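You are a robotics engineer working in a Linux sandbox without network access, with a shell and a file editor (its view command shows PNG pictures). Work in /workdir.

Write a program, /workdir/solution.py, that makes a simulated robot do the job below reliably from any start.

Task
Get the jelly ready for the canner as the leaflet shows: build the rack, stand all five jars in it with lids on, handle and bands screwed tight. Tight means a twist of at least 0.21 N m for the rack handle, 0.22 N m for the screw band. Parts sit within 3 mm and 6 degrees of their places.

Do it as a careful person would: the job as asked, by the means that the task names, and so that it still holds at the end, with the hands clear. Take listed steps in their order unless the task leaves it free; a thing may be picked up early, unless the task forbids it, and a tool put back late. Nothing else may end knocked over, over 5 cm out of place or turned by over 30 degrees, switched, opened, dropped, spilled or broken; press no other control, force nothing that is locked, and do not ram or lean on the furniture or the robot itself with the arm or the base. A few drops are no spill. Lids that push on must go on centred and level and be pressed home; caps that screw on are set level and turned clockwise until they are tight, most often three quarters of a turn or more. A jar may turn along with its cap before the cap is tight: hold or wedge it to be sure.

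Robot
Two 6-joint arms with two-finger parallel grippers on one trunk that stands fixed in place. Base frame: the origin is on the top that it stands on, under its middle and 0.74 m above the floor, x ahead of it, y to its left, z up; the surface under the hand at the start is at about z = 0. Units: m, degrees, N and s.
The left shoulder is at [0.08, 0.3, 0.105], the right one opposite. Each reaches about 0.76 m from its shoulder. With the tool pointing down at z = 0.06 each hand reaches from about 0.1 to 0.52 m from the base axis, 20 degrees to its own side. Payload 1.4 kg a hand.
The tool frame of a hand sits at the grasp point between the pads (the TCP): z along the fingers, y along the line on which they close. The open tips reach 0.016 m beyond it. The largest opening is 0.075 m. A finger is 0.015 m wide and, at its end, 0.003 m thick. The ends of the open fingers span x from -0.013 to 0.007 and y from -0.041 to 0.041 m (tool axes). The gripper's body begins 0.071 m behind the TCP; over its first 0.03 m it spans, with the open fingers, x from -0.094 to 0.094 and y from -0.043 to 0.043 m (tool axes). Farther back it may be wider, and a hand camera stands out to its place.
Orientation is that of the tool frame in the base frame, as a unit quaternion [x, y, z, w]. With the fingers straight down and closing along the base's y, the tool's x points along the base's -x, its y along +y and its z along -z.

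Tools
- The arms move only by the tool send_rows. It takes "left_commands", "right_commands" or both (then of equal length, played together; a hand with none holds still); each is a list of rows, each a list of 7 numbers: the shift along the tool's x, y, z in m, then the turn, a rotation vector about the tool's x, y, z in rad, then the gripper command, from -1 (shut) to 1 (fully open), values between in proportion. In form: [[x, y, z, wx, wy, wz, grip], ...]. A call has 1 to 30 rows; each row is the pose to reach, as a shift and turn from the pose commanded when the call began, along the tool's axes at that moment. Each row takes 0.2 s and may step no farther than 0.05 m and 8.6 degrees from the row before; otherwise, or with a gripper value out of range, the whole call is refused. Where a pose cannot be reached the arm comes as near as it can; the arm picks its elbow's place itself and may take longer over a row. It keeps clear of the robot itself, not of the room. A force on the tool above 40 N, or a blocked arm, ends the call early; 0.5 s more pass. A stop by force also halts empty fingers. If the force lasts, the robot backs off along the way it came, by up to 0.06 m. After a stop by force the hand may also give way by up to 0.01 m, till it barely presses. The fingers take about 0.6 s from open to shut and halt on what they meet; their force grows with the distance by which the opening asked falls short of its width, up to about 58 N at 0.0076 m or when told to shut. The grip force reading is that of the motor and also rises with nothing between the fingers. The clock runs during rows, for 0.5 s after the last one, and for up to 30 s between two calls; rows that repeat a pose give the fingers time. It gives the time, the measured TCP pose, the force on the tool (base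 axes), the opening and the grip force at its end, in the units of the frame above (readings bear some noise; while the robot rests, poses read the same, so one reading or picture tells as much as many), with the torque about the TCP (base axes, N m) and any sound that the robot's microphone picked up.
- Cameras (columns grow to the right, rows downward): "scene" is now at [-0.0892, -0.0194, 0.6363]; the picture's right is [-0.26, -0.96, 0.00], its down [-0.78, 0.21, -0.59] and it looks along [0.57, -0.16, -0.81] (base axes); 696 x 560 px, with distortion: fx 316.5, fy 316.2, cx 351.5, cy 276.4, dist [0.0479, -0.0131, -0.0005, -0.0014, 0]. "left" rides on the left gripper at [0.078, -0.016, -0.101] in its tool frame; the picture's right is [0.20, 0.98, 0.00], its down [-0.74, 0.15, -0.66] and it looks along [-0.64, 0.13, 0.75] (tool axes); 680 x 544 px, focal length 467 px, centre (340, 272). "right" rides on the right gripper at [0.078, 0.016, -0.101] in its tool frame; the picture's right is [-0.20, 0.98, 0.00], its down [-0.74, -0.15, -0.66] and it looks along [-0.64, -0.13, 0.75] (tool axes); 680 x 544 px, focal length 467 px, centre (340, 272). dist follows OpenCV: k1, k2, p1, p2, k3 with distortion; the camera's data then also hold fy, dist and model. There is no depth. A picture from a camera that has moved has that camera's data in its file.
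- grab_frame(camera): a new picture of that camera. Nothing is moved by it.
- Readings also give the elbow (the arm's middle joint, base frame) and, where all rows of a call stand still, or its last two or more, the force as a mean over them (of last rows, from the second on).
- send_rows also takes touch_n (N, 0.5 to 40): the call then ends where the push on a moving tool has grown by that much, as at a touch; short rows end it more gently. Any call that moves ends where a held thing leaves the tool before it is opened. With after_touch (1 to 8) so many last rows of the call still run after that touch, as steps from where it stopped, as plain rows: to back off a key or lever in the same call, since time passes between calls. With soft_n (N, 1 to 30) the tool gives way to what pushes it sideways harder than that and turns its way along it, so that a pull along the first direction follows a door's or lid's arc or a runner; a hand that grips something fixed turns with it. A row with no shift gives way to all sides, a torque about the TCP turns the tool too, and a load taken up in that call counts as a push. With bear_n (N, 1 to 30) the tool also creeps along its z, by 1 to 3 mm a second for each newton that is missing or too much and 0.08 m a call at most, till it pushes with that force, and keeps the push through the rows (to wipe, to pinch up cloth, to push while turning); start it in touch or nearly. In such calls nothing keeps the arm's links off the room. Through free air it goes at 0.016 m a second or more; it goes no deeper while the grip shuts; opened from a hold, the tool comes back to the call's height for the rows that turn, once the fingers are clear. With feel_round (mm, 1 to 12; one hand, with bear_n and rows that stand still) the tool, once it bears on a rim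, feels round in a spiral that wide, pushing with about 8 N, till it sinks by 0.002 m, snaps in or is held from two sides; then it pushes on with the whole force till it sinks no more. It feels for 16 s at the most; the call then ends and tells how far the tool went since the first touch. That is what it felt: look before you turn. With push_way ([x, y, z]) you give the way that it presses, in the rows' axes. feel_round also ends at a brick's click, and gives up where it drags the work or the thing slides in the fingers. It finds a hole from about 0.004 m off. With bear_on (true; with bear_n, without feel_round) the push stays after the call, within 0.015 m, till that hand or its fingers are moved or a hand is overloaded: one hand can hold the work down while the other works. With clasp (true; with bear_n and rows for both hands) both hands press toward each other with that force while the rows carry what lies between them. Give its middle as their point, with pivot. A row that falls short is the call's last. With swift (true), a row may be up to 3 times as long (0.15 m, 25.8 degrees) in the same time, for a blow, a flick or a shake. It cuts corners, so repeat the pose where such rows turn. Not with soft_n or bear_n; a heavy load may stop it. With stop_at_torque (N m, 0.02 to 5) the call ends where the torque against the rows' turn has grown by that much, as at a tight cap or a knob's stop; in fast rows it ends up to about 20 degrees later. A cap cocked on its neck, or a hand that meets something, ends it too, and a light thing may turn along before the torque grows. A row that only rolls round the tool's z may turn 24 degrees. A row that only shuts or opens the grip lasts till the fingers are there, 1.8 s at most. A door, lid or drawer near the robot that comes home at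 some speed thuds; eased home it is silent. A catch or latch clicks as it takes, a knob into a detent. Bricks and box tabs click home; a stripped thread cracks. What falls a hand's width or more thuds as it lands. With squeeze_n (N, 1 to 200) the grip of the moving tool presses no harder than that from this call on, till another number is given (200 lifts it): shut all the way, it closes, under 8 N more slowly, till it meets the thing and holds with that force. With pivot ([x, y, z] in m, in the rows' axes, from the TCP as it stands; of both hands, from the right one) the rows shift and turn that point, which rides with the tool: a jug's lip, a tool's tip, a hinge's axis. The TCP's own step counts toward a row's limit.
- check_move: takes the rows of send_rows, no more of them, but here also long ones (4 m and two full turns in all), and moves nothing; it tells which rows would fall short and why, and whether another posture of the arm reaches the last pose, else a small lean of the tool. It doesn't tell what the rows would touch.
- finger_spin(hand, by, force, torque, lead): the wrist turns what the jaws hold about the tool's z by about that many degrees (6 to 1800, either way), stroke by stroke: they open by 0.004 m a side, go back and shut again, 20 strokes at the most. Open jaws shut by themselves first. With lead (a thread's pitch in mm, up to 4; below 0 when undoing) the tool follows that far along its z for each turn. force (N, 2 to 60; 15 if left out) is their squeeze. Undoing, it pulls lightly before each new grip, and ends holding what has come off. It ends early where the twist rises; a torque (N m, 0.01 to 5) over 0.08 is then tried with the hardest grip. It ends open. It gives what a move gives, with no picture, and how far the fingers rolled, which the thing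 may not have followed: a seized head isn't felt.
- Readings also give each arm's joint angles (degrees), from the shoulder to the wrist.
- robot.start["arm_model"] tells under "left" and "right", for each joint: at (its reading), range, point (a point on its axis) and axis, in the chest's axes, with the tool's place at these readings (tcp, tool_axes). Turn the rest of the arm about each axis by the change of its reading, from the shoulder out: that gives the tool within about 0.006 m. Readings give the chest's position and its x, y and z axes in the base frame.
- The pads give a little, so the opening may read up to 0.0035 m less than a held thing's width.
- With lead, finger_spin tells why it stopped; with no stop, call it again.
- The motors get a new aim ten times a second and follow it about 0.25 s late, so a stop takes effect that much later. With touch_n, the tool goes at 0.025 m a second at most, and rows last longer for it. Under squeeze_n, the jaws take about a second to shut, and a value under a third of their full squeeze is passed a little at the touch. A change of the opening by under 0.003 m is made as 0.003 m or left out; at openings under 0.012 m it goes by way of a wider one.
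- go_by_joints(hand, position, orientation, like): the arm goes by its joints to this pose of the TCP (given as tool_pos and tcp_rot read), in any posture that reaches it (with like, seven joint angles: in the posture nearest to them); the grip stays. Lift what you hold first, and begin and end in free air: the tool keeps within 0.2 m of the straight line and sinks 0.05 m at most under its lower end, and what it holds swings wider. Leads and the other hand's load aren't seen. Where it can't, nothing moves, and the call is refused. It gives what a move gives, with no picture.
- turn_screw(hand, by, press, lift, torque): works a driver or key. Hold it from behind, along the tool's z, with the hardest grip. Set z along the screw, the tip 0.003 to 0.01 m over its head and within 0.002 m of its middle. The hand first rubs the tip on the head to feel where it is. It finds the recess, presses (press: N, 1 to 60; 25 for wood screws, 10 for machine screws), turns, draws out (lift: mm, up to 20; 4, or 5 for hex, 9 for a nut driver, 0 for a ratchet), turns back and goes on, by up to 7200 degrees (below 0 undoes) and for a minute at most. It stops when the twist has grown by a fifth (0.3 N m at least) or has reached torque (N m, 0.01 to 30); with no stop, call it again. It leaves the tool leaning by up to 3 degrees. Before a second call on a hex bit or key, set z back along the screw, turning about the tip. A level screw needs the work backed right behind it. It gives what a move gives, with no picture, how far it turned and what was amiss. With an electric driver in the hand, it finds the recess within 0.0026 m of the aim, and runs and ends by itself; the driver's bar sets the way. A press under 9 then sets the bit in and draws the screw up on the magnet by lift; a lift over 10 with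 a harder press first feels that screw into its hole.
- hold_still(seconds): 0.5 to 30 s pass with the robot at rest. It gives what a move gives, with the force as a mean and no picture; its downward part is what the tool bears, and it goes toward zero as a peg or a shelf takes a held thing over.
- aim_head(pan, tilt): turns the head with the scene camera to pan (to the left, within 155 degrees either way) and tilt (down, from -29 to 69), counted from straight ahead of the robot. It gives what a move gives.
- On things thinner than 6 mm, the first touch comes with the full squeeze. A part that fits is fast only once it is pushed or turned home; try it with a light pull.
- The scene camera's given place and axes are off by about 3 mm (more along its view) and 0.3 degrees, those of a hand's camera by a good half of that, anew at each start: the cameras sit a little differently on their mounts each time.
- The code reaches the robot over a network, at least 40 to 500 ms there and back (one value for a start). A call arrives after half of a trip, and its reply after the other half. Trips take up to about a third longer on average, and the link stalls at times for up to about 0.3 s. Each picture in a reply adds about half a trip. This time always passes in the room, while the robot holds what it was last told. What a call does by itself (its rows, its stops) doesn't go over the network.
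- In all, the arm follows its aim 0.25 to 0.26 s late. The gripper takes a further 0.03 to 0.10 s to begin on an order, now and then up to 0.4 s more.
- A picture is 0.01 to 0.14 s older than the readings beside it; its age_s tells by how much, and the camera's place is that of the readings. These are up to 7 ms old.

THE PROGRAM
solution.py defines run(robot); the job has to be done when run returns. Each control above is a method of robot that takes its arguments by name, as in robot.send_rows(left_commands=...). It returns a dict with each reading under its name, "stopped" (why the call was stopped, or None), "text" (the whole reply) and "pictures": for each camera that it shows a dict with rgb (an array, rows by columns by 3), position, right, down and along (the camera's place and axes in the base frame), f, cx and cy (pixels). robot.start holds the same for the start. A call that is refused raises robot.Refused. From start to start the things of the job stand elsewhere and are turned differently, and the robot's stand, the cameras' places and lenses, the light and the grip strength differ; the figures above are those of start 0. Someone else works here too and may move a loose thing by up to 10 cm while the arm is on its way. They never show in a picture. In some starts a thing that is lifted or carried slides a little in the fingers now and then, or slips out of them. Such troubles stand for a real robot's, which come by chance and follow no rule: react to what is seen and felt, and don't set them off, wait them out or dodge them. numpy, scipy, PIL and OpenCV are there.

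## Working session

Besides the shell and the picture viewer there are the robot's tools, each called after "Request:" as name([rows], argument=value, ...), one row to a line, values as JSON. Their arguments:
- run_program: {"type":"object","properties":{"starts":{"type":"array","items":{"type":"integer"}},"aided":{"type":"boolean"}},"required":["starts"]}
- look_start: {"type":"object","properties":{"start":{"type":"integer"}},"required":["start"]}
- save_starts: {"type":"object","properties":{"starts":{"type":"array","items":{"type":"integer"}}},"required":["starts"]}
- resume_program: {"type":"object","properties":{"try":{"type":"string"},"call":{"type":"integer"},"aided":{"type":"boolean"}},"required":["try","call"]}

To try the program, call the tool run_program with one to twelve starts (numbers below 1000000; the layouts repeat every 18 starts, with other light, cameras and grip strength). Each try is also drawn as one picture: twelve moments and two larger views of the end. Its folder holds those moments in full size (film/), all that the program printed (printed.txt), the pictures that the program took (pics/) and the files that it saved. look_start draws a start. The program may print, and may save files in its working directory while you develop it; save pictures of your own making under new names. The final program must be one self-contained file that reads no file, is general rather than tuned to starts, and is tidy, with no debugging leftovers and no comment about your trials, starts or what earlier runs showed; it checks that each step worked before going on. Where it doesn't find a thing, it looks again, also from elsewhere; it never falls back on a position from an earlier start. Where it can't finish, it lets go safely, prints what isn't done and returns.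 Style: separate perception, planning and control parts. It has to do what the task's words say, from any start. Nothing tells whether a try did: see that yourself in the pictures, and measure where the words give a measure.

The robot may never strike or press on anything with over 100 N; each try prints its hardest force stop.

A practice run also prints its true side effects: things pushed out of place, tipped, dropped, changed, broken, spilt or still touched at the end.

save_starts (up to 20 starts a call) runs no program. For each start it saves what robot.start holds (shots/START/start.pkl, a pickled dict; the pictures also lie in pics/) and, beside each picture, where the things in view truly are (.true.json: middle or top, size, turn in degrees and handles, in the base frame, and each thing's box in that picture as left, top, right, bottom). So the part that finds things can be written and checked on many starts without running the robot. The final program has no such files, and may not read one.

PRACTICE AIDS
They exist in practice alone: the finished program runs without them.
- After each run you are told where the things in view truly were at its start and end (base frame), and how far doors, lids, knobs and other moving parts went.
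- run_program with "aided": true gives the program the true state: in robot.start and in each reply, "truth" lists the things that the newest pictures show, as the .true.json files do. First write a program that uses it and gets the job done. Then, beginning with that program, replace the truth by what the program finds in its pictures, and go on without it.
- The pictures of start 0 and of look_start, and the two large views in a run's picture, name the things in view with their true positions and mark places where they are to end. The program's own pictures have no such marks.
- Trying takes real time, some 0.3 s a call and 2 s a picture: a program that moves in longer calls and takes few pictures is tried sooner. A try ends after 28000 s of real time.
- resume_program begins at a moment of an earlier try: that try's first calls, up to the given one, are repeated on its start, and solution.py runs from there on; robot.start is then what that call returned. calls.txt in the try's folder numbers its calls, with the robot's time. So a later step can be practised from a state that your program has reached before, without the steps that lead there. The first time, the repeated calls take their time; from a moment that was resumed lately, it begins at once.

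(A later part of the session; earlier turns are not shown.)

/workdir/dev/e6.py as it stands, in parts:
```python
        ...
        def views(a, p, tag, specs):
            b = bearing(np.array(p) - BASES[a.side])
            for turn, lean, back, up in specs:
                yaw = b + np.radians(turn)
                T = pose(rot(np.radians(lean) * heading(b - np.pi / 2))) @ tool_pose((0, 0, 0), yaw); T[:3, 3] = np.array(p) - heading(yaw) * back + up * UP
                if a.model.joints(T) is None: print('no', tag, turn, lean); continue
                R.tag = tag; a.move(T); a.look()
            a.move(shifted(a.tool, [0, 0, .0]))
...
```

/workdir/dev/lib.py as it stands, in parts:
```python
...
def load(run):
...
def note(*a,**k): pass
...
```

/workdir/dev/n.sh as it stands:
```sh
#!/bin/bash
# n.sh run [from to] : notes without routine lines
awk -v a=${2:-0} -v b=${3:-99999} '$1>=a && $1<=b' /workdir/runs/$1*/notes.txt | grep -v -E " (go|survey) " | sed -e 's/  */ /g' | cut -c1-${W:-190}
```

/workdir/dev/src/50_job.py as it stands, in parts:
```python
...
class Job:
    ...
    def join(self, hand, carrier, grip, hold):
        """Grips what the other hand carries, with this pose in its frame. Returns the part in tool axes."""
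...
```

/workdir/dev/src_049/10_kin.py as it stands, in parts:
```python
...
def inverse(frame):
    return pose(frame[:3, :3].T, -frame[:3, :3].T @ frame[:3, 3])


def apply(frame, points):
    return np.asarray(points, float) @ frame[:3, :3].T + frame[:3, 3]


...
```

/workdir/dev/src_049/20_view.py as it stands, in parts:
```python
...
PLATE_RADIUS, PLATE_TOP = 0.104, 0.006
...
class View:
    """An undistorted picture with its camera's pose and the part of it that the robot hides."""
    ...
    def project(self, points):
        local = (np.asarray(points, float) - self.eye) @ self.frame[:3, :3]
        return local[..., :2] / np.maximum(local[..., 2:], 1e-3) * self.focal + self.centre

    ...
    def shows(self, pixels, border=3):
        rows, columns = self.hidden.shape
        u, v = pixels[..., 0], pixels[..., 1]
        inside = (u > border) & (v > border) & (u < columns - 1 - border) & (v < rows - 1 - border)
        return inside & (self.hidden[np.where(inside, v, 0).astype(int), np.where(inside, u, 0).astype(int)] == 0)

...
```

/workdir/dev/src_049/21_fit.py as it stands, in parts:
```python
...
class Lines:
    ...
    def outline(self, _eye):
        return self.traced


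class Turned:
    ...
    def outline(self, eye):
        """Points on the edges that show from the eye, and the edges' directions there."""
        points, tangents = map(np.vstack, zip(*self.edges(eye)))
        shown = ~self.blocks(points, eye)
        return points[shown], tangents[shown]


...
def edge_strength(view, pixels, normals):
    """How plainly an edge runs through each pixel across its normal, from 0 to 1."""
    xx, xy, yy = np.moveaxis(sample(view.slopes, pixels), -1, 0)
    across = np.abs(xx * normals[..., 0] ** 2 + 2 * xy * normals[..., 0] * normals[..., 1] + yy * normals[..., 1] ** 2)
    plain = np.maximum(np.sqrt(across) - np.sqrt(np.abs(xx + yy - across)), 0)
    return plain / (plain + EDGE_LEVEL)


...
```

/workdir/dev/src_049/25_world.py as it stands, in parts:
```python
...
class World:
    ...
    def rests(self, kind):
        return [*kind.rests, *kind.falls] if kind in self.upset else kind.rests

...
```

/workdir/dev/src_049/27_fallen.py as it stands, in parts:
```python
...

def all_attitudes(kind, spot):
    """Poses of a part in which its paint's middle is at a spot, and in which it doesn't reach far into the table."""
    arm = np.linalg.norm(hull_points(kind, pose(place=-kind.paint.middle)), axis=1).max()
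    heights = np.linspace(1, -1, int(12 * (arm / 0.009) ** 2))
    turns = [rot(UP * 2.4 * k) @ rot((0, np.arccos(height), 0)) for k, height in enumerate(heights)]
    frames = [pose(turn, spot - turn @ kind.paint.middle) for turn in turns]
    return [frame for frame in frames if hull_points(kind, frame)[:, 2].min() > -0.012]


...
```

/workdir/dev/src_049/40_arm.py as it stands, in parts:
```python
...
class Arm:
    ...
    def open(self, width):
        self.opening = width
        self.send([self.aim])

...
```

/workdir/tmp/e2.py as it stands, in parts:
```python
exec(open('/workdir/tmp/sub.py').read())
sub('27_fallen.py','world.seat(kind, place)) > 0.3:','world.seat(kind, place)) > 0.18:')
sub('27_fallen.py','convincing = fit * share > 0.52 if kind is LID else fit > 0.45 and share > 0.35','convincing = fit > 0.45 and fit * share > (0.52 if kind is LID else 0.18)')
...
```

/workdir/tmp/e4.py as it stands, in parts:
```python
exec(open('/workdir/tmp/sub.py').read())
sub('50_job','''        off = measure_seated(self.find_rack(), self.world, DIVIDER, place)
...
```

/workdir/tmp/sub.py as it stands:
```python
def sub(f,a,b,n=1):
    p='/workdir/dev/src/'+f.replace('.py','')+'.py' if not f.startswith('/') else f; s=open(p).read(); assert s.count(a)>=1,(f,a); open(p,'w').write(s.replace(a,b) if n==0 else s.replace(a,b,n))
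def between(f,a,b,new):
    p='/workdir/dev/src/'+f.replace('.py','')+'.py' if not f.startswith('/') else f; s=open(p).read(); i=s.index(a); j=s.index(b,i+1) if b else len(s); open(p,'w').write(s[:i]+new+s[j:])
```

```bash
cd /workdir; sed -n 130,215p dev/src/20_view.py; sed -n 1,135p dev/src/21_fit.py
```

```text
        if use.sum() < 6:
            return np.zeros(len(seen), bool), index
        if reach < 0.05:
            spread = np.c_[seen, np.ones(len(seen))]
            placed = spread @ np.linalg.lstsq(spread[use], PLATE_HOLES[index[use], :2], rcond=None)[0]
        elif (mapping := cv2.findHomography(seen[use], PLATE_HOLES[index[use], :2])[0]) is not None:
            placed = cv2.perspectiveTransform(seen[None], mapping)[0]
    miss, index = holes.query(placed)
    return miss < 0.0008, index


def match_holes(seen):
    """Pairs spots, given on the plate's level, with the hole pattern."""
    near, holes = cKDTree(seen), cKDTree(PLATE_HOLES[:, :2])
    spots, pattern = seen @ (1, 1j), PLATE_HOLES[:, :2] @ (1, 1j)
    one_fifth = np.flatnonzero((np.angle(pattern) + 0.01) % (2 * np.pi) < 0.4 * np.pi)
    best = np.zeros(len(seen), bool), None
    for a in np.argsort(near.query(seen, 7)[0].sum(1))[:4]:
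        b = near.query(seen[a], 2)[1][1]
        for i in one_fifth:
            for j in holes.query(PLATE_HOLES[i, :2], 7)[1][1:]:
                scale = (pattern[j] - pattern[i]) / (spots[b] - spots[a])
                if 0.75 < abs(scale) < 1.3:
                    placed = (spots - spots[a]) * scale + pattern[i]
                    match = grow_hole_match(seen, np.c_[placed.real, placed.imag], a)
                    best = max(best, match, key=lambda m: m[0].sum())
        if best[0].sum() > 0.8 * len(seen):
            break
    return best


def sight_plate(view, middle):
    """The plate's pose in the camera's frame and the number of holes seen, or None."""
    spots = dark_spots(view)
    seen = view.on_level(spots, PLATE_TOP)[:, :2]
    near = np.linalg.norm(seen - middle[:2], axis=1) < 0.15
    if near.sum() < 16:
        return None
    fits, index = match_holes(seen[near])
    if fits.sum() < max(16, 0.55 * near.sum()):
        return None
    holes, spots = PLATE_HOLES[index[fits]], spots[near][fits]
    _, turn, place = cv2.solvePnP(holes, spots, view.matrix, None, flags=cv2.SOLVEPNP_IPPE)
    turn, place = cv2.solvePnPRefineLM(holes, spots, view.matrix, None, turn, place)
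    return pose(rot(turn.ravel()), place.ravel()), int(fits.sum())


def plate_pose(values):
    return pose(rot((0, 0, values[2])), (values[0], values[1], PLATE_TOP))


def fifths(a, b):
    """The turn, by whole fifths, that brings one pose of the plate nearest to another. Its holes repeat so."""
    return pose(rot(UP * 0.4 * np.pi * np.round(bearing((inverse(a) @ b)[:3, 0]) / (0.4 * np.pi))))


def calibrate(sightings, guesses, middle):
    """Fits both arms' models and the plate's pose to sightings of the plate, whose middle the head has seen.

    Returns the models, the plate's pose and each sighting's remaining error in m."""
    size = len(ArmModel.SPREAD)
    torques = [gravity_torques(s['read']) for s in sightings]

    def seen_plate(models, s, torque):
        model = models[s['side']]
        return model.tool(model.true_joints(s['read'], s['ways'], torque)) @ model.mount @ s['plate']

    def unpack(x):
        return ({side: ArmModel(side, guesses[side].mount, guesses[side].home, x[k * size:(k + 1) * size])
                 for k, side in enumerate(SIDES)}, plate_pose(x[-3:]))

    def errors(x):
        models, plate = unpack(x)
        seen = [seen_plate(models, sighting, torque) for sighting, torque in zip(sightings, torques)]
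        return np.array([gap(plate @ fifths(plate, each), each) for each in seen])

    def residuals(x):
        return np.r_[(errors(x) / np.repeat([0.0004, 0.002], 3)).ravel(), x[:-3] / np.tile(ArmModel.SPREAD, 2),
                     (x[-3:-1] - middle[:2]) / 0.003]

    rough = seen_plate(guesses, sightings[0], torques[0])
    start = np.r_[np.zeros(2 * size), rough[:2, 3], bearing(rough[:3, 0])]
    x = least_squares(residuals, start, x_scale=np.r_[np.tile(ArmModel.SPREAD, 2), 0.01, 0.01, 0.04], max_nfev=8).x
    return *unpack(x), np.linalg.norm(errors(x)[:, :3], axis=1)


# ---------------------------------------------------------------------------
# Perception: fitting a part's outline to a picture
# ---------------------------------------------------------------------------

EDGE_LEVEL = 0.12    # change of tone over two pixels that counts as half an edge


def ring(count):
    """Outward directions and tangents round a level circle."""
    angles = (np.arange(count) + 0.5) * 2 * np.pi / count
    out = np.c_[np.cos(angles), np.sin(angles), np.zeros(count)]
    return out, np.cross(UP, out)


def along_line(a, b, count):
    a, b = np.asarray(a, float), np.asarray(b, float)
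    return a + (np.arange(count)[:, None] + 0.5) / count * (b - a), np.tile(unit(b - a), (count, 1))


class Lines:
    """A shape whose outline is the same straight edges from every side: (from, to, number of points)."""

    middle = np.zeros(3)

    def __init__(self, edges):
        self.traced = tuple(map(np.vstack, zip(*(along_line(*edge) for edge in edges))))

    def outline(self, _eye):
        return self.traced


class Turned:
    """A part that is round about its z, with its origin in its foot. Sizes are (radius, height) in mm."""

    def __init__(self, solid, rims, walls=()):
        self.rims = np.reshape(rims, (-1, 2)) / 1000
        self.walls = np.reshape(walls, (-1, 2, 2)) / 1000
        self.middle = np.mean(solid, 0) * (0, 0.001) @ [[0, 0, 0], UP]
        section = np.zeros((520, 160), np.uint8)
        both_halves = [(20 + 4 * (r if r > 0 else -5), 20 + 4 * z) for r, z in solid]
        cv2.fillPoly(section, [np.round(both_halves).astype(np.int32)], 1)
        self.section = cv2.erode(section, np.ones((3, 3), np.uint8))

    def contains(self, points):
        column = np.minimum(20.5 + 4000 * np.hypot(points[..., 0], points[..., 1]), 159).astype(int)
        return self.section[np.clip(20.5 + 4000 * points[..., 2], 0, 519).astype(int), column]

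    def blocks(self, points, eye):
        """Whether the part itself stands between these points and the eye."""
        way = (eye - points) / np.linalg.norm(eye - points, axis=1, keepdims=True)
        return self.contains(points[:, None] + way[:, None] * np.geomspace(0.0008, 0.12, 60)[:, None]).any(1)

    def edges(self, eye):
        pieces = []
        for radius, height in self.rims:
            out, tangent = ring(int(14 + 1500 * radius))
            pieces.append((out * radius + height * UP, tangent))
        for (r0, z0), (r1, z1) in self.walls:
            cosine = (r0 + (r1 - r0) / (z1 - z0) * (eye[2] - z0)) / max(np.hypot(eye[0], eye[1]), 1e-6)
            for turn in (-1, 1) if abs(cosine) < 1 else ():
                out = heading(bearing(eye) + turn * np.arccos(cosine))
                pieces.append(along_line(out * r0 + z0 * UP, out * r1 + z1 * UP, int(2 + 400 * abs(z1 - z0))))
        return pieces

    def outline(self, eye):
        """Points on the edges that show from the eye, and the edges' directions there."""
        points, tangents = map(np.vstack, zip(*self.edges(eye)))
        shown = ~self.blocks(points, eye)
        return points[shown], tangents[shown]


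class Wheel(Turned):
    """A turned part with level rings of round section: wires, or the rounded edges of a knob."""

    def __init__(self, hub, ring_middles, ring_radius, wire_radius):
        super().__init__(*hub)
        self.ring_middles, self.ring_radius, self.wire_radius = ring_middles, ring_radius, wire_radius

    def edges(self, eye):
        pieces = super().edges(eye)
        out, tangent = ring(24)
        for middle in self.ring_middles:
            wire = middle + out * self.ring_radius
            across = np.cross(tangent, eye - wire)
            across *= self.wire_radius / np.linalg.norm(across, axis=1, keepdims=True)
            pieces += [(wire + across, tangent), (wire - across, tangent)]
        return pieces


class Group:
    """Parts, each a shape and a pose, as one shape. Others may stand in the way without counting to it."""

    middle = np.zeros(3)

    def __init__(self, members, screens=()):
        self.members, self.screens = list(members), list(screens)

    def outline(self, eye):
        pieces = []
        for member in self.members:
            shape, frame = member
            points, tangents = shape.outline(apply(inverse(frame), eye))
            points, tangents = apply(frame, points), tangents @ frame[:3, :3].T
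            for other in self.members + self.screens:
                if other is not member and len(points):
                    shown = ~other[0].blocks(apply(inverse(other[1]), points), apply(inverse(other[1]), eye))
                    points, tangents = points[shown], tangents[shown]
            pieces.append((points, tangents))
        return tuple(map(np.vstack, zip(*pieces)))


class Paint:
    """The coloured surfaces of a round part: for each colour a line of (radius, height) in mm, from below upward."""

    def __init__(self, **lines):
        out, self.patches = ring(16)[0], {}
        for colour, line in lines.items():
            points, faces = [], []
            for a, b in itertools.pairwise(np.array(line) / 1000):
                spots = along_line(a, b, int(np.linalg.norm(b - a) / 0.008) + 1)[0]
                outward, upward = (b - a) / len(spots)
                points += [radius * out + height * UP for radius, height in spots]
                faces += [radius * (upward * out - outward * UP) for radius, _ in spots]
            self.patches[colour] = np.vstack(points), np.vstack(faces)
        self.middle = np.vstack([points for points, _ in self.patches.values()]).mean(0) * UP
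        self.hues = {'red' if colour == 'knob' else colour for colour in lines}    # that other parts may share

    def cover(self, view, turns, places):
        """For each pose, how much of the picture these surfaces would fill, and how much of that has their colours."""
        filled = matched = 1e-9
        for colour, patch in self.patches.items():
            points, faces = (vectors @ turns.transpose(0, 2, 1) for vectors in patch)
            rays = view.eye - points - places[:, None]
            pixels = view.project(view.eye - rays)
            sizes = view.shows(pixels) * np.maximum(np.sum(faces * rays, -1), 0) / np.sum(rays ** 2, -1) ** 1.5
```

```bash
cd /workdir; sed -n 135,261p dev/src/21_fit.py; cat dev/mock.py | head -150
```

```text
            sizes = view.shows(pixels) * np.maximum(np.sum(faces * rays, -1), 0) / np.sum(rays ** 2, -1) ** 1.5
            filled += sizes.sum(1)
            matched += np.sum(sizes * sample(view.shares[colour], pixels), 1)
        return np.array([filled, matched])

    def share(self, views, frame):
        """How much of these surfaces shows in the right colours, from 0 to 1."""
        filled, matched = sum(self.cover(view, frame[None, :3, :3], frame[None, :3, 3])[:, 0] for view in views)
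        return matched / max(filled, 1e-6)


def trace(view, shape, frame):
    """The outline of a shape where the picture shows it: base-frame points, pixels and pixel normals."""
    points, tangents = shape.outline(apply(inverse(frame), view.eye))
    points, tangents = apply(frame, points), tangents @ frame[:3, :3].T
    pixels = view.project(points)
    way = view.project(points + 1e-4 * tangents) - pixels
    normals = way[:, ::-1] * (1, -1) / np.maximum(np.linalg.norm(way, axis=1, keepdims=True), 1e-9)
    shown = view.shows(pixels)
    return points[shown], pixels[shown], normals[shown]


def point_weights(view, points, pixels):
    """Lets outline points count for less where they crowd together, as on a rim that is seen edge on."""
    apart = 0.0014 * view.focal / np.linalg.norm(points.mean(0) - view.eye)
    return 1 / cKDTree(pixels).query_ball_point(pixels, apart, return_length=True)


def edge_strength(view, pixels, normals):
    """How plainly an edge runs through each pixel across its normal, from 0 to 1."""
    xx, xy, yy = np.moveaxis(sample(view.slopes, pixels), -1, 0)
    across = np.abs(xx * normals[..., 0] ** 2 + 2 * xy * normals[..., 0] * normals[..., 1] + yy * normals[..., 1] ** 2)
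    plain = np.maximum(np.sqrt(across) - np.sqrt(np.abs(xx + yy - across)), 0)
    return plain / (plain + EDGE_LEVEL)


def nearest_edges(view, pixels, normals, reach):
    """For each pixel, the distance along its normal to the likeliest edge, and that edge's strength."""
    steps = np.arange(-np.ceil(2 * reach) - 1, np.ceil(2 * reach) + 2) / 2
    line = pixels[:, None] + normals[:, None] * steps[:, None]
    sideways = normals[:, None, ::-1] * (1.3, -1.3)
    strength = sum(edge_strength(view, line + k * sideways, normals[:, None]) for k in (-1, 0, 1)) / 3
    before, peak, after = strength[:, :-2], strength[:, 1:-1], strength[:, 2:]
    merit = np.where((peak > before) & (peak >= after), peak, 0) * np.exp(-(steps[1:-1] / reach) ** 2)
    best = np.arange(len(pixels)), merit.argmax(1)
    bend = np.minimum(before[best] - 2 * peak[best] + after[best], -1e-6)
    distance = steps[1:-1][best[1]] + np.clip(0.25 * (before[best] - after[best]) / bend, -0.25, 0.25)
    return distance, np.where(merit[best] > 0, peak[best], 0)


def best_shifts(view, pixels, normals, weights, reach, count):
    """The shifts of an outline in the picture, within reach, that lay it on most edges."""
    steps = np.arange(-reach, reach + 1, 1.5)
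    shifts = np.stack(np.meshgrid(steps, steps), -1).reshape(-1, 2)
    thin = slice(None, None, len(pixels) // 120 + 1)
    score = (edge_strength(view, shifts[:, None] + pixels[thin], normals[thin]) @ weights[thin]).reshape(len(steps), -1)
    score = cv2.GaussianBlur(score.astype(np.float32), (0, 0), 0.8)
    peaks = np.flatnonzero(score == cv2.dilate(score, np.ones((5, 5), np.uint8)))
    return shifts[peaks[np.argsort(-score.ravel()[peaks])[:count]]]


def edge_pulls(view, shape, frame, reach):
    """A row for each outline point: how far the nearest edge is, how much that counts, and how the point follows
    each shift and turn of the shape."""
    points, pixels, normals = trace(view, shape, frame)
    if len(points) < 12:
        return np.empty((0, 8))
    distance, strength = nearest_edges(view, pixels, normals, reach)
    slope = np.stack([np.sum((view.project(points + 1e-5 * a) - pixels) * normals, 1) for a in np.eye(3)], 1) * 1e5
    return np.c_[distance, strength * point_weights(view, points, pixels), slope,
                 np.cross(points - apply(frame, shape.middle), slope)]


def settle_outline(views, shape, frame, guess, spread, reaches, axes=np.eye(3)):
    """Draws the outline onto the nearest edges in all views, held near the guess by the spread of each motion."""
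    to_base = np.kron(np.eye(2), axes)
    for reach in reaches:
        pulls = np.vstack([edge_pulls(view, shape, frame, reach) for view in views])
        distance, strength, rates = pulls[:, 0], pulls[:, 1], pulls[:, 2:] @ to_base * spread
        pivot = apply(frame, shape.middle)
        strayed = np.r_[pivot - apply(guess, shape.middle), gap(guess, frame)[3:]] @ to_base / spread
        step = np.zeros(6)
        for _ in range(5):
            weight = 0.4 * strength / (1 + ((distance - rates @ step) / (0.3 * reach)) ** 2) ** 2
            step = np.linalg.solve((rates.T * weight) @ rates + np.eye(6), (rates.T * weight) @ distance - strayed)
        step = to_base @ (step * spread)
        frame = pose(rot(step[3:]), pivot + step[:3]) @ shifted(frame, -pivot)
    return frame


def edge_matches(view, shape, frame, blur):
    """A row for each outline point: how well it lies on an edge, and how much that counts."""
    points, pixels, normals = trace(view, shape, frame)
    if len(pixels) < 12:
        return np.empty((0, 2))
    distance, strength = nearest_edges(view, pixels, normals, blur / 0.6)
    return np.c_[np.minimum(strength / 0.4, 1) * np.exp(-(distance / blur) ** 2), point_weights(view, points, pixels)]


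def support(views, shape, frame, blur=1.2):
    """How well the pictures bear out this pose, from 0 to 1, if edges may lie about so many pixels off."""
    matches, weights = np.vstack([edge_matches(view, shape, frame, blur) for view in views]).T
    return float(matches @ weights / max(weights.sum(), 1e-9))


def fit_outline(view, shape, guesses, spread, search, axes=np.eye(3)):
    """The pose, within `search` m of one of the guesses, that fits the picture best, and its support.

    The first guess is the likeliest one, and wins where another is barely better."""
    best = 0.0, guesses[0], 0.0
    for guess in guesses:
        points, pixels, normals = trace(view, shape, guess)
        if len(points) < 12:
            continue
        middle = apply(guess, shape.middle)
        scale = view.focal / ((middle - view.eye) @ view.frame[:3, 2])
        wide = axes * np.asarray(spread[:3]) ** 2 @ axes.T
        rates = np.stack([view.project(middle + 1e-4 * a) - view.project(middle) for a in np.eye(3)], 1) * 1e4
        weights = point_weights(view, points, pixels)
        for shift in best_shifts(view, pixels, normals, weights, min(search * scale, 70), 3):
            start = shifted(guess, wide @ rates.T @ np.linalg.solve(rates @ wide @ rates.T, shift))
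            frame = settle_outline([view], shape, start, guess, np.asarray(spread), (5, 4, 3, 2.5, 2, 2), axes)
            fit = support([view], shape, frame)
            best = max(best, (fit + 0.02 * (guess is guesses[0]), frame, fit), key=first)
    return best[1:]


"""Control-flow test: an ideal robot, perception stubbed by the planner's own world."""
import sys; __name__='x'; sys.modules['x']=sys.modules['__main__']; exec(open('/workdir/dev/sv1.py').read())
import traceback
def build(st):
    w,d,v=surveyed(st); w.rack=pose(rot(UP*np.radians([t for t in LAY[st] if 'plate' in t['name']][0]['yaw']+90)),w.rack[:3,3]*(1,1,0))
    for kind in (SPACER,BAND,LID):
        for t in LAY[st]:
            if NM[kind.name] in t['name']:
                c=np.array(t['centre']); 
                if kind is SPACER:
                    w.loose=[p for p in w.loose if p.kind is not SPACER]
                    w.loose.append(Part(kind,shifted(pose() if t['tilt']<45 else lying(.013,.01,[t['yaw']+90])[0],c*(1,1,0)+w.ground(c)*UP)))
                elif all(distance(c,p.middle)>.03 for p in w.loose if p.kind is kind) and sum(p.kind is kind for p in w.loose)<5: w.loose.append(Part(kind,pose(place=c*(1,1,0)+w.ground(c,.02)*UP)))
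    for p in w.loose:
        if p.kind is LID: p.frame=pose(place=p.frame[:3,3]*(1,1,0)+.019*UP)
        elif p.upright and abs(w.inside_mat(p.frame[:3,3]))>.03 and p.kind is not SPACER: p.frame=pose(rot(UP*bearing(p.frame[:3,0])),p.frame[:3,3]*(1,1,0)+w.ground(p.frame[:3,3])*UP)
    return w
STAND_TILT*=0; FRICTION*=0; FLEX*=0; BACKLASH*=0; STIFFNESS*=1e6
class Robot:
    class Refused(Exception): pass
    def __init__(s):
        s.q={side:np.radians([0,25,-14.5,-10.3,0,0]) for side in SIDES}; s.t=0; s.start=s.reply(); s.start['head pan, tilt']=(0,50); s.grip={side:1 for side in SIDES}
    def reply(s):
        r={'stopped':None,'t':s.t,'text':''}
        for side,q in s.q.items():
            T=forward(side,q); a=np.degrees(q*((-1,1,1,1,-1,-1) if side=='left' else 1))+(0,0,90,90,90,0)
            r.update({side+'_joint angles':np.insert(a,2,0),side+'_tool_pos':T[:3,3],side+'_tcp_rot':Rotation.from_matrix(T[:3,:3]).as_quat(),side+'_gripper_width':(getattr(s,'grip',{}).get(side,1)+1)/2*.075 or .04,side+'_wrist_force':(0,0,0),side+'_torque':(0,0,0)})
        return r
    def send_rows(s,left_commands=None,right_commands=None,**k):
        side,rows=('left',left_commands) if left_commands else ('right',right_commands)
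        assert 1<=len(rows)<=30; last=np.eye(4)
        for row in rows:
            F=nudge(np.array(row)); g=gap(last,F); assert np.linalg.norm(g[:3])<=.05 and np.linalg.norm(g[3:])<=np.radians(8.6); last=F
        q=solve_joints(side,forward(side,s.q[side])@last); assert q is not None
        s.q[side]=q; s.grip[side]=rows[-1][6]; s.t+=.2*len(rows)+.9; return s.reply()
    def go_by_joints(s,**k): s.t+=1; return s.reply()
    def aim_head(s,**k): s.t+=1; return s.reply()
class FakeView:
    def hide(s,*a): pass
    eye=np.zeros(3)
S=types.SimpleNamespace(out='',twist=0,rng=None,dropped=[],p=0,slipped=set(),strokes=0,cpu=0)
def note(*words,**kw):
    if words[0]=='HOP':
        v=kw['hop']; S.out+=' %s:%s%d%s(%.0f)'%(words[1][:2],v.side[0]+'s'*v.part.kind.grips.index(v.grip),v.lean,'>' if v.spot.place is not None else '^' if v.spot.frame[2,2]>.7 else '_',v.cost)
    if words[0] in ('DRAG','TURN OVER'): S.out+=' '+words[0]+words[1][0]
    if words[0]=='TURNING': S.out+='[%s%.0f]'%(words[1][0],kw['deg'])
    if words[0]=='LIFT': S.out+='{%s%d}'%(words[1][0],kw['lean'])
    if words[0]=='SETBACK': S.out+=' !!'+words[1]+' @'+'<'.join(f.name for f in traceback.extract_tb(sys.exc_info()[2])[::-1][:4])+'!!'
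    if words[0]=='stroke': S.strokes+=1
def look(s): s.link.robot.t+=.8; return FakeView()
Hand.look=look; Job.head_view=lambda s,*a: FakeView(); Job.find_table=lambda s:None; Job.calibrate=lambda s:None
World.follow_shifts=lambda s,v:None
def update(w,v):
    for p in S.dropped: p.doubtful=bool(p.kind.paint) and not p.upright
    w.loose+=S.dropped; S.dropped=[]
real_update=World.update
def holds(h,grip): return h.side not in S.slipped
Hand.holds=holds
_go=Hand.go
def go(h,*a):
    _go(h,*a)
    if os.environ.get('LIDS') and h.cargo and h.cargo.kind is LID and h.side not in S.slipped and sys._getframe(1).f_code.co_name=='aim_at' and S.rng.random()<.35:
        w=h.world; S.slipped.add(h.side); h.move(backed(h.tool,0,.01)); r=S.rng.choice([.085,.095,.127,.14,.17]); a=(S.rng.integers(5)+.5)*.4*np.pi+(r>.12)*S.rng.uniform(-.6,.6)
        pt=apply(w.rack,r*heading(a)); pt[2]=.006 if r<.1 else w.ground(pt); R=LID.falls[S.rng.integers(2)]
        if r>.12 and Room(w.columns()).clearance(pt,MAT_TOP)<.02: pt=apply(w.rack,.095*heading(.2*np.pi))+.006*UP
        S.dropped.append(Part(LID,shifted(R,pt))); S.out+=' <drop lid r%.0f b%.0f %s>'%(r*1e3,np.degrees(bearing(pt-w.rack[:3,3])),'up' if R[2,2]>.7 else 'flip'); S.fake=True
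    if h.cargo and h.side not in S.slipped and S.rng.random()<S.p:
        w=h.world; k=h.cargo.kind; rests=list(k.rests)+list(k.falls); room=Room(w.columns())
        pts=S.job.planner.free_points(room,max(k.hull[0][0],.03),14); pt=pts[S.rng.integers(len(pts))]
        R=rests[S.rng.integers(len(rests))] if k is not LID else k.falls[0]
        S.slipped.add(h.side)
        if any(distance((w.rack@w.seat(k,p))[:3,3],h.carried[:3,3])<.03 for p in w.open_places(k)): 
            S.out+=' <dropin %s>'%k.name
            if k.paint: S.dropped.append(Part(k,min((w.rack@w.seat(k,p) for p in w.open_places(k)),key=lambda f:distance(f[:3,3],h.carried[:3,3]))))
            return
        S.dropped.append(Part(k,shifted(R,pt))); S.out+=' <drop %s %s>'%(k.name,'up' if R[2,2]>.7 else 'flip' if R[2,2]<-.7 else 'lie')
Hand.go=go
_rec=Job.recover
def recover(j):
    try: _rec(j)
    finally: S.slipped-={s for s in SIDES if j.hands[s].cargo is None}
Job.recover=recover
locate=lambda v,w,p,s:None if p.kind is LID and os.environ.get('LIDS') and w.place_under(p) is not None else p.frame
locate_in_hand=lambda v,t,c,g:c.frame
locate_rack=lambda v,w,wide=False:w.rack
locate_carried=lambda v,c,p:p.frame
Hand.better_entry=lambda h,e:None
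def locate_racked(v,w,shape,frame,place):
    return frame
fit_outline=lambda v,shape,guesses,*a:(guesses[0],.7)
hangs_on=lambda *a:True
shows_jelly=lambda *a:False
def find_fallen(views,w,kind,middle):
    S.out+=' exam%d'%len(views)
    for p in S.dropped:
        if p.kind is kind and distance(p.middle,middle)<.15: S.dropped.remove(p); p.sure=True; return p
    for p in w.loose:
        if p.kind is kind and p.doubtful and distance(p.middle,middle)<.01 and abs(p.frame[2,3]-.02)>1e-6: return Part(kind,p.frame,True)
def twist_about(h,frame):
    f=sys._getframe(1).f_code.co_name
    if f=='stroke': return .5*(h.world.handle_turn>np.radians(1400) and (HANDLE,0) not in h.world.tight)
    if f=='wring' or f=='<listcomp>': S.twist+=.1; return S.twist
    return 0
Arm.twist_about=twist_about
_route=Mover.route
def route(m,a,b,room):
    t=time.time(); r=_route(m,a,b,room)
    if time.time()-t>8: S.out+='(slow %.0fs)'%(time.time()-t)
    if r: S.len+=sum(span(a,b) for a,b in zip(r,r[1:])); S.legs+=len(r)-1; S.n+=1; S.cpu+=time.time()-t; S.worst=max(S.worst,len(r)-1)
    if r is None:
        S.nr=getattr(S,'nr',0)+1; h=S.job.hands[m.side]
        pickle.dump((m.side,a,b,room.tops,None if room.bodies is None else room.bodies.data,h.grip.width if h.cargo else h.opening,h.cargo and (h.cargo.kind.name,h.cargo.frame)),open(f'/workdir/tmp/nr_{S.st}_{S.nr}.pkl','wb')); S.out+=f'(nr_{S.st}_{S.nr})'
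    return r
Mover.route=route
_lower=Arm.lower
def lower(h,point,height,**k):
    f=sys._getframe(1).f_code.co_name
    return _lower(h,point,height+(.008 if f=='set_down' else .008 if h.cargo and h.cargo.kind is HANDLE else .004 if not h.cargo or h.cargo.kind is LID else 0),**k)
Arm.lower=lower
def mock(st,p=0,seed=0):
    robot=Robot(); job=Job(robot); World.update=real_update; w=build(st); World.update=update; job.world.__dict__.update(w.__dict__); S.job=job; S.st=st; S.nr=0; S.len=S.legs=S.n=S.cpu=S.worst=0
    for k in (LID,BAND,JAR):
        while job.world.missing(k): job.world.loose.append(Part(k,shifted(k.rests[0],job.planner.free_points(Room(job.world.columns()),.03,9)[-1])))
    S.out=''; S.rng=np.random.default_rng(seed+st); S.p=p; S.dropped=[]; S.slipped=set(); t=time.time()
    if os.environ.get('LIDS'):
        w=job.world; w.loose=[p for p in w.loose if p.kind in (LID,BAND)]
        for k in (SPACER,DIVIDER,HANDLE): w.put(k,0)
        w.tight.add((HANDLE,0)); [w.put(JAR,k) for k in range(5)]; job.steps_left=lambda: [(job.install,LID)]*bool(w.open_places(LID))
    try: job.attempt(job.work); job.finish()
    except Exception: traceback.print_exc()
    print(st,S.out,'| sim %.0f cpu %.0f routes %d legs %d worst %d len %.1f cpu %.0f'%(robot.t,time.time()-t,S.n,S.legs,S.worst,S.len,S.cpu),flush=True)
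if len(sys.argv)>2:
    for st in map(int,sys.argv[2:]): mock(st,float(sys.argv[1]))
```

```bash
cd /workdir; awk '$1>=1139 && $1<=1262' runs/049_start169*/notes.txt | grep -v -E ' (go|trim|aim|in hand|racked) ' | cut -c1-220 | tail -22; echo; W=200 dev/n.sh 049_start163 | awk '/INJECT/{f=1} f' | head -12; cat dev/src/10_kin.py | grep -n -A12 'def tool_pose'; cat dev/src/22_hand.py | head -24
```

```text
 1139 #571 p130 locate lid fit=0.52 (231,-275,11.0 t0) moved=(11.1 -18.8 -57.0|0.1 0.2 0.0) T[lid -49,-11 z-2 y-121 t20]
 1139 #571 p130 SETBACK the lid is not where it was take:2505 < install:2963 < attempt:3164
 1157 #576 p132 rack fit=0.52 moved=(-0.6 0.1 1.8|-0.1 -0.2 -0.0)
 1190 #579 p133 survey b(200,25) b(146,154) b(262,-389) b(137,-573) b(142,-412) l(321,204) l(176,-280)
 1190 #579 p133 HOP lid right grip0 lean30 from (321,204,19.0 t0) to 1 (219,-256,68.0 t0) cost 4.7 q[ 61  53 -39 -43  -9 -17]
 1200 #582 p134 locate lid fit=0.75 (323,205,19.4 t1) moved=(2.7 1.5 0.4|0.6 -0.0 -0.0) T[lid -1,-2 z17 y-90 t0]
 1202 #584 p135 locate lid fit=0.81 (323,206,19.6 t1) moved=(-0.5 0.3 0.3|0.8 0.2 -0.0) T[lid -1,-3 z17 y-90 t0]
 1207 #586 p135 shut width=42.60 miss=(-0.8 -1.4 1.1|-0.1 0.1 -0.1) moved=(1.6 4.0 -2.9|0.3 -0.3 -0.0)
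 1212 #590 p135 shut width=42.60 miss=(-0.4 -1.2 -2.6|-0.4 0.2 -0.1) moved=(-0.6 -0.6 0.2|-0.1 0.1 -0.1)
 1231 #597 p136 lowered sunk=-4.13 off=[2.7 1.0] T[lid +3,-3 z74 y-93 t1]
 1238 #602 p136 pinched w=42.90 z=-3.81 T[lid +2,+0 z66 y-93 t0]
 1243 #606 p137 SEATED lid place=1 off=(0.1 -1.6 0.6|-0.2 0.1 -0.0) T[lid +2,-1 z66 y-93 t0] T[jel +2,+0 z6 y107 t0]
 1243 #607 p138 DRAG right (177,-293,25.4 t150) shift=[-26.8 -64.7 0.0] T[lid +6,-6 z-2 y-121 t19]
 1258 #611 p138 LAG by=[0.8 4.9 4.2 -7.1 0.9 1.3]
 1258 #611 p138 on lid tip=[157.3 -278.1 27.1] force=[3.7 -7.9 32.8] T[lid +6,-6 z-2 y-120 t19]
 1262 #612 p138 LAG by=[-1.4 1.9 0.1 -10.3 7.7 4.6]
 1262 #612 p138 dragged tip=[134.5 -319.2 42.4] force=[6.7 9.4 14.4]
 1262 #612 p138 SETBACK a pose is out of the right arm's reach pass_through:2310 < move:2318 < drag:2593 < rescue:3116 < install:2956 < attempt:3164

 350 #155 p40 INJECT handle (379,-248,46.5 t92)
 353 #157 p40 SETBACK injected drop follow:3295 < pass_through:2311 < move:2318 < lift:2534 < install:2967 < attempt:3164
 355 #158 p40 SETBACK the right arm finds no free way go:2450 < withdraw:3106 < recover:3150 < attempt:3164
 355 #158 p40 SETBACK the right arm finds no free way go:2450 < withdraw:3106 < recover:3150 < attempt:3164
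 355 #158 p40 SETBACK the right arm finds no free way go:2450 < withdraw:3106 < recover:3150 < attempt:3164
 355 #158 p40 SETBACK the right arm finds no free way go:2450 < withdraw:3106 < recover:3150 < attempt:3164
 355 #158 p40 SETBACK the right arm finds no free way go:2450 < withdraw:3106 < recover:3150 < attempt:3164
 355 #158 p40 SETBACK the right arm finds no free way go:2450 < withdraw:3106 < recover:3150 < attempt:3164
 355 #158 p40 SETBACK the right arm finds no free way go:2450 < withdraw:3106 < recover:3150 < attempt:3164
 355 #158 p40 SETBACK the right arm finds no free way go:2450 < withdraw:3106 < recover:3150 < attempt:3164
 355 #158 p40 SETBACK the right arm finds no free way go:2450 < withdraw:3106 < recover:3150 < attempt:3164
 355 #158 p40 SETBACK the right arm finds no free way go:2450 < withdraw:3106 < recover:3150 < attempt:3164
148:def tool_pose(place, yaw, lean=0.0):
149-    """Fingers down with the camera looking along yaw, then tipped that way by lean."""
150-    return pose(rot((0, 0, yaw)) @ rot((0, -lean, 0)) @ TOOL_DOWN, place)
151-
152-
153-def camera_mount(side):
154-    s = 1 if side == 'right' else -1
155-    turn = nearest_rotation([(-0.203 * s, 0.9792, 0), (-0.7385, -0.1535 * s, -0.6567),
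156-                             (-0.643, -0.133 * s, 0.7542)])
157-    return pose(turn, (0.0778, 0.0161 * s, -0.1013))
158-
159-
# ---------------------------------------------------------------------------
# Perception: the hand in its own camera
# ---------------------------------------------------------------------------

# The hand's build in tool axes, in mm. A finger's y counts outward from its pad; its levels give z, the least
# and the greatest x there, and its thickness.
FINGER_EDGE = np.array([(9.8, 30.7, -50.7), (6, 7.4, -12.1), (5.8, 2.6, 15.8), (5.3, 0, 15.4),
                        (-5.4, 0.1, 15.4), (-17.9, 0.1, 1.5), (-49.2, 2.2, -33.2)]) / 1000
FINGER_LEVELS = np.array([(15.5, -5.5, 5.7, 2.6), (1.5, -18, 6, 6.5), (-12, -30, 6.3, 10.5), (-33, -50, 7, 17),
                          (-45, -68, 7, 21), (-50, -91, 7, 23), (-66, -91, 7, 23)]) / 1000
FINGERTIP = np.array([0, 0, 0.0155])
PALM = np.array([(x, y, z) for x in (-94, 6) for y in (-43, 43) for z in (-62, -86)]) / 1000


def finger_slices(width):
    """For each finger, its cross sections from tip to root as four corners each."""
    return np.array([[[(x, sign * (width / 2 + y), z) for x, y in ((low, 0), (high, 0), (high, thick), (low, thick))]
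                      for z, low, high, thick in FINGER_LEVELS] for sign in (-1, 1)])


def hide_hand(view, tool, width):
    for finger in finger_slices(width):
        for piece in zip(finger, finger[1:]):
            view.hide(apply(tool, np.vstack(piece)))
```

```bash
cd /workdir; W=150 dev/n.sh 049_start159 | awk '/INJECT lid/{f=1} f' | grep -E 'INJECT|SETBACK|fallen|HOP lid|set down|TURN OVER|DRAG|dragged|on lid|LAG|SHORT' | head -36;  for r in 160 165; do awk '/INJECT/{f=1} f' runs/049_start$r*/notes.txt | grep -v ' go ' | cut -c1-130 | head -24; done
```

```text
 1806 #760 p220 INJECT lid (253,34,87.2 t3)
 1812 #762 p220 SETBACK injected drop follow:3295 < pass_through:2311 < move:2318 < aim_at:2614 < offer:2707 < put_in:2729 < install:2971 < attempt:31
 1836 #770 p222 HOP lid left grip0 lean10 from (253,35,68.0 t0) to 1 (316,-7,68.0 t0) cost 3.1 q[-56 13 10 -27 9 64]
 1889 #793 p227 HOP lid left grip0 lean10 from (323,276,19.0 t0) to 2 (377,39,68.0 t0) cost 0.5 q[ -5 2 33 -45 1 4]
 1938 #822 p233 HOP lid left grip0 lean-10 from (322,453,19.0 t0) to 0 (254,35,68.0 t0) cost 0.8 q[ 18 19 16 -30 -8 58]
 1975 #842 p238 HOP lid left grip0 lean-10 from (246,453,19.0 t0) to 4 (276,111,68.0 t0) cost 1.8 q[ 23 5 34 -34 -9 63]
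 2057 #886 p246 set down (326,367,18.0 t0) T[lid +2,-1 z17 y-40 t0]
 2079 #897 p249 HOP lid left grip0 lean20 from (325,367,19.0 t0) to 4 (274,109,68.0 t0) cost 1.9 q[ 14 -5 41 -56 2 4]
 2525 #1114 p291 INJECT sealed jar (286,134,129.1 t31)
 2532 #1116 p291 SETBACK injected drop follow:3295 < drive:2322 < go:2453 < tighten_band:3071 < attempt:3164
 2585 #1134 p299 fallen sealed jar spot=[232.5 194.4 25.5] (218,166,26.8 t90) fit=0.71 share=0.78 over=False T[jel -1,-2 z-8 y153 t90]
 2658 #1150 p302 set down (173,-48,1.6 t1) T[jel -4,-2 z0 y-15 t0]
 3128 #1403 p349 SETBACK the lid doesn't sit well offer:2712 < put_in:2729 < install:2971 < attempt:3164
 3144 #1409 p350 set down (268,-179,9.9 t0) T[ban +63,+167 z57 y-98 t0]
 3167 #1420 p353 HOP lid left grip0 lean-10 from (279,99,67.4 t0) to 4 (280,108,68.0 t0) cost 7.9 q[-28 5 22 -27 10 -90]
 3193 #1422 p354 SETBACK the lid is not where it was take:2505 < install:2963 < attempt:3164
 3261 #1444 p363 fallen lid spot=[314.0 158.8 11.0] (314,160,7.1 t18) fit=0.70 share=0.96 over=False T[lid +0,+0 z-5 y-124 t20]
 3278 #1446 p363 HOP lid left grip0 lean30 from (314,160,7.1 t18) to 4 (280,108,68.0 t0) cost 6.4 q[ -9 -1 48 -63 46 68]
  108 #49 p20 INJECT spacer (350,125,63.9 t3)
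  112 #51 p20 SETBACK injected drop follow:3295 < drive:2322 < go:2453 < aim_at:2612 < offer:2707 < put_in:2729 < install:2971 < a
  130 #57 p22 plate n=61 moved=(0.6 1.5 0.3|-0.0 -0.0 0.1)
  137 #59 p23 survey j(403,465) j(504,84) j(401,553) j(477,465) j(478,554) b(158,-21) b(236,-152) b(242,416) b(195,-234) b(132,481
  142 #61 p24 survey j(403,465) j(504,84) j(401,553) j(477,465) j(478,554) b(158,-21) b(236,-152) b(242,416) b(195,-234) b(132,481
  152 #64 p25 survey j(403,465) j(504,84) j(401,553) j(477,465) j(478,554) b(158,-21) b(236,-152) b(242,416) b(195,-234) b(132,481
  159 #67 p26 survey j(403,465) j(504,84) j(401,553) j(477,465) j(478,554) b(158,-21) b(236,-152) b(242,416) b(195,-234) b(132,481
  162 #69 p27 survey j(403,465) j(504,84) j(401,553) j(477,465) j(478,554) b(158,-21) b(236,-152) b(242,416) b(195,-234) b(132,481
  165 #71 p28 survey j(403,465) j(504,84) j(401,553) j(477,465) j(478,554) b(158,-21) b(236,-152) b(242,416) b(195,-234) b(132,481
  172 #73 p29 survey j(403,465) j(504,84) j(401,553) j(477,465) j(478,554) b(158,-21) b(236,-152) b(242,416) b(195,-234) b(132,481
  178 #75 p30 survey j(403,465) j(504,84) j(401,553) j(477,465) j(478,554) b(158,-21) b(236,-152) b(242,416) b(195,-234) b(132,481
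  178 #75 p30 SETBACK no spacer is within reach install:2959 < attempt:3164
  198 #82 p32 plate n=60 moved=(0.3 0.0 0.2|-0.0 -0.1 -0.0)
  206 #84 p33 survey j(403,465) j(504,84) j(401,553) j(477,465) j(478,554) b(158,-21) b(236,-152) b(242,416) b(195,-234) b(132,481
  211 #86 p34 survey j(403,465) j(504,84) j(401,553) j(477,465) j(478,554) b(158,-21) b(236,-152) b(242,416) b(195,-234) b(132,481
  220 #89 p35 survey j(403,465) j(504,84) j(401,553) j(477,465) j(478,554) b(158,-21) b(236,-152) b(242,416) b(195,-234) b(132,481
  228 #92 p36 survey j(403,465) j(504,84) j(401,553) j(477,465) j(478,554) b(158,-21) b(236,-152) b(242,416) b(195,-234) b(132,481
  231 #94 p37 survey j(403,465) j(504,84) j(401,553) j(477,465) j(478,554) b(158,-21) b(236,-152) b(242,416) b(195,-234) b(132,481
  234 #96 p38 survey j(403,465) j(504,84) j(401,553) j(477,465) j(478,554) b(158,-21) b(236,-152) b(242,416) b(195,-234) b(132,481
  240 #98 p39 survey j(403,465) j(504,84) j(401,553) j(477,465) j(478,554) b(158,-21) b(236,-152) b(242,416) b(195,-234) b(132,481
  240 #98 p39 SETBACK no spacer is within reach install:2959 < attempt:3164
  258 #104 p41 plate n=62 moved=(-0.4 -0.3 -0.0|-0.0 -0.0 0.0)
  266 #106 p42 survey j(403,465) j(504,84) j(401,553) j(477,465) j(478,554) b(158,-21) b(236,-152) b(242,416) b(195,-234) b(132,48
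  271 #108 p43 survey j(403,465) j(504,84) j(401,553) j(477,465) j(478,554) b(158,-21) b(236,-152) b(242,416) b(195,-234) b(132,48
  243 #101 p33 INJECT divider (422,39,69.8 t2)
  248 #103 p33 SETBACK injected drop follow:3295 < drive:2322 < go:2453 < aim_at:2612 < offer:2707 < put_in:2729 < install:2971 < 
  267 #109 p35 rack fit=0.85 moved=(0.9 -0.7 0.4|0.1 -0.0 0.0)
  276 #111 p36 survey j(403,468) j(404,558) j(499,466) j(479,380) j(511,563) b(121,-79) b(157,3) b(166,-197) b(176,369) b(48,470) 
  276 #111 p36 HOP divider left grip0 lean10 from (424,40,0.0 t0) to 0 (372,192,32.0 t0) cost 0.9 q[-36  42 -20 -30   5  33]
  286 #114 p37 locate divider fit=0.42 (424,35,0.6 t1) moved=(0.0 -4.9 0.6|-0.3 -0.4 0.8) T[div -1,+9 z5 y-60 t1]
  286 #114 p37 SETBACK the divider is not where it was take:2505 < install:2963 < attempt:3164
  308 #120 p39 plate n=64 moved=(0.8 0.5 0.3|0.2 -0.1 -0.1)
  315 #122 p40 survey j(403,468) j(404,558) j(499,466) j(479,380) j(511,563) b(121,-79) b(157,3) b(166,-197) b(176,369) b(48,470) 
  315 #122 p40 HOP divider left grip0 lean-0 from (415,85,0.0 t0) to 0 (373,192,32.0 t0) cost 1.4 q[-29  45 -23 -21   0 -22]
  325 #125 p41 locate divider fit=0.27 (420,87,0.4 t1) moved=(4.6 1.2 0.4|1.2 0.6 -4.9) T[div +3,-42 z5 y-60 t1]
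  325 #125 p41 SETBACK the divider is not where it was take:2505 < install:2963 < attempt:3164
  344 #130 p43 plate n=63 moved=(-0.6 -1.1 0.0|0.1 0.0 -0.1)
  352 #132 p44 survey j(403,468) j(404,558) j(499,466) j(479,380) j(511,563) b(121,-79) b(157,3) b(166,-197) b(176,369) b(48,470) 
  352 #132 p44 HOP divider left grip0 lean-0 from (342,110,-0.0 t0) to 0 (373,191,32.0 t0) cost 2.6 q[-33  28   4 -32   0  -9]
  362 #135 p45 locate divider fit=0.27 (352,111,1.1 t1) moved=(9.4 0.9 1.1|0.4 0.3 -10.9) T[div +71,-67 z5 y-60 t1]
  362 #135 p45 SETBACK the divider is not where it was take:2505 < install:2963 < attempt:3164
  383 #141 p47 plate n=63 moved=(0.3 0.8 -0.1|0.2 -0.1 0.1)
  391 #143 p48 survey j(403,468) j(404,558) j(499,466) j(479,380) j(511,563) b(121,-79) b(157,3) b(166,-197) b(176,369) b(48,470) 
  397 #145 p49 survey j(403,468) j(404,558) j(499,466) j(479,380) j(511,563) b(121,-79) b(157,3) b(166,-197) b(176,369) b(48,470) 
  406 #148 p50 survey j(403,468) j(404,558) j(499,466) j(479,380) j(511,563) b(121,-79) b(157,3) b(166,-197) b(176,369) b(48,470) 
  414 #151 p51 survey j(403,468) j(404,558) j(499,466) j(479,380) j(511,563) b(121,-79) b(157,3) b(166,-197) b(176,369) b(48,470) 
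  414 #151 p51 HOP divider left grip0 lean40 from (521,27,8.0 t0) to 0 (373,192,32.0 t0) cost 3.1 q[-35  37  -7 -67 -19 -24]
  424 #154 p52 locate divider fit=0.28 (519,21,7.7 t0) moved=(-2.1 -6.3 -0.3|-0.4 0.3 -12.0) T[div -96,+23 z5 y-60 t1]
```

```bash
cd /workdir; cat tmp/sub.py; python3 - <<'E'
exec(open('tmp/sub.py').read())
F='27_fallen.py'
between(F,'def all_attitudes','def all_attitudes','''def edge_poses(views, kind, middle):
    """The poses near a middle in which a part, at rest on something flat, lies on most edges in the views."""
    across = np.arange(-0.12, 0.12, 0.002)
    grid = np.stack(np.meshgrid(across, across, (0, PLATE_TOP + 0.001)), -1)
    votes = np.zeros((len(kind.rests), *grid.shape[:3]))
    for view in map(View.copy, views):
        view.slopes = cv2.GaussianBlur(view.slopes, (0, 0), 1.5)
        for vote, frame in zip(votes, (shifted(rest, middle) for rest in kind.rests)):
            points, tangents = kind.shape.outline(apply(inverse(frame), view.eye))
            thin = slice(None, None, len(points) // 60 + 1)
            points, tangents = apply(frame, points[thin]), tangents[thin] @ frame[:3, :3].T
            pixels = view.project(grid.reshape(-1, 1, 3) + points)
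            strengths = edge_strength(view, pixels, pixel_normals(view, points, tangents)) * view.shows(pixels)
            vote += strengths.mean(1).reshape(vote.shape)
    peaks = np.argwhere(votes == maximum_filter(votes, (99, 7, 7, 3)))
    note('edges', votes=np.sort(votes[tuple(peaks.T)])[::-1][:6])  #dev
    return [shifted(kind.rests[k], middle + grid[i, j, level])
            for k, i, j, level in peaks[np.argsort(-votes[tuple(peaks.T)])[:4]]]


''')
sub('21_fit.py','''def trace(view, shape, frame):''','''def pixel_normals(view, points, tangents):
    way = view.project(points + 1e-4 * tangents) - view.project(points)
    return way[:, ::-1] * (1, -1) / np.maximum(np.linalg.norm(way, axis=1, keepdims=True), 1e-9)


def trace(view, shape, frame):''')
sub('21_fit.py','''    way = view.project(points + 1e-4 * tangents) - pixels
    normals = way[:, ::-1] * (1, -1) / np.maximum(np.linalg.norm(way, axis=1, keepdims=True), 1e-9)
    shown = view.shows(pixels)
    return points[shown], pixels[shown], normals[shown]''','''    shown = view.shows(pixels)
    return points[shown], pixels[shown], pixel_normals(view, points, tangents)[shown]''')
E
grep -n "def all_attitudes" dev/src/27_fallen.py; python3 - <<'E'
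exec(open('/workdir/dev/lib.py').read())
for r in ('049_start160','049_start165'):
    log,P=load(r); print(''.join('%d%s '%(k,e['cam'][0]) for k,e in enumerate(P[:130]) if e and k>18))
E
```

```text
def sub(f,a,b,n=1):
    p='/workdir/dev/src/'+f.replace('.py','')+'.py' if not f.startswith('/') else f; s=open(p).read(); assert s.count(a)>=1,(f,a); open(p,'w').write(s.replace(a,b) if n==0 else s.replace(a,b,n))
def between(f,a,b,new):
    p='/workdir/dev/src/'+f.replace('.py','')+'.py' if not f.startswith('/') else f; s=open(p).read(); i=s.index(a); j=s.index(b,i+1) if b else len(s); open(p,'w').write(s[:i]+new+s[j:])
49:def all_attitudes(kind, spot):
19l 20l 21s 22l 23s 24l 25r 26s 27s 28s 29l 30l 31s 32l 33s 34l 35r 36s 37s 38s 39l 40s 41l 42s 43l 44r 45s 46s 47s 48l 49l 50l 51s 52l 53s 54l 55r 56s 57s 58s 59l 60r 61s 62l 63s 64l 65r 66s 67s 68s 69l 70l 71l 72l 73l 74l 75l 76l 77r 78r 79r 80r 81r 82l 83s 84l 85s 86l 87r 88s 89s 90s 91l 92l 93l 94l 95l 96l 97l 98l 99r 100r 101s 102l 103s 104l 105r 106s 107s 108s 109l 110l 111l 112l 113l 114l 115l 116l 117r 118r 119r 120r 121r 122r 123s 124l 125s 126l 127r 128s 129s 
19l 20l 21l 22s 23l 24l 25l 26s 27l 28l 29l 30l 31s 32l 33l 34s 35l 36s 37l 38s 39l 40s 41l 42s 43l 44s 45l 46s 47l 48s 49l 50r 51s 52l 53s 54l 55s 56l 57r 58s 59s 60s 61l 62l 63l 64l 65l 66l 67l 68l 69r 70r 71r 72r 73r 74l 75s 76l 77s 78l 79r 80s 81s 82s 83l 84l 85l 86l 87l 88l 89l 90l 91s 92l 93s 94l 95r 96s 97s 98s 99l 100l 101l 102s 103l 104s 105l 106s 107l 108s 109l 110r 111s 112s 113s 114l 115l 116l 117s 118l 119s 120l 121r 122s 123s 124s 125l 126l 127l 128l 129l Traceback (most recent call last):
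  File "<stdin>", line 3, in <module>
  File "<string>", line 4, in between
ValueError: substring not found
```

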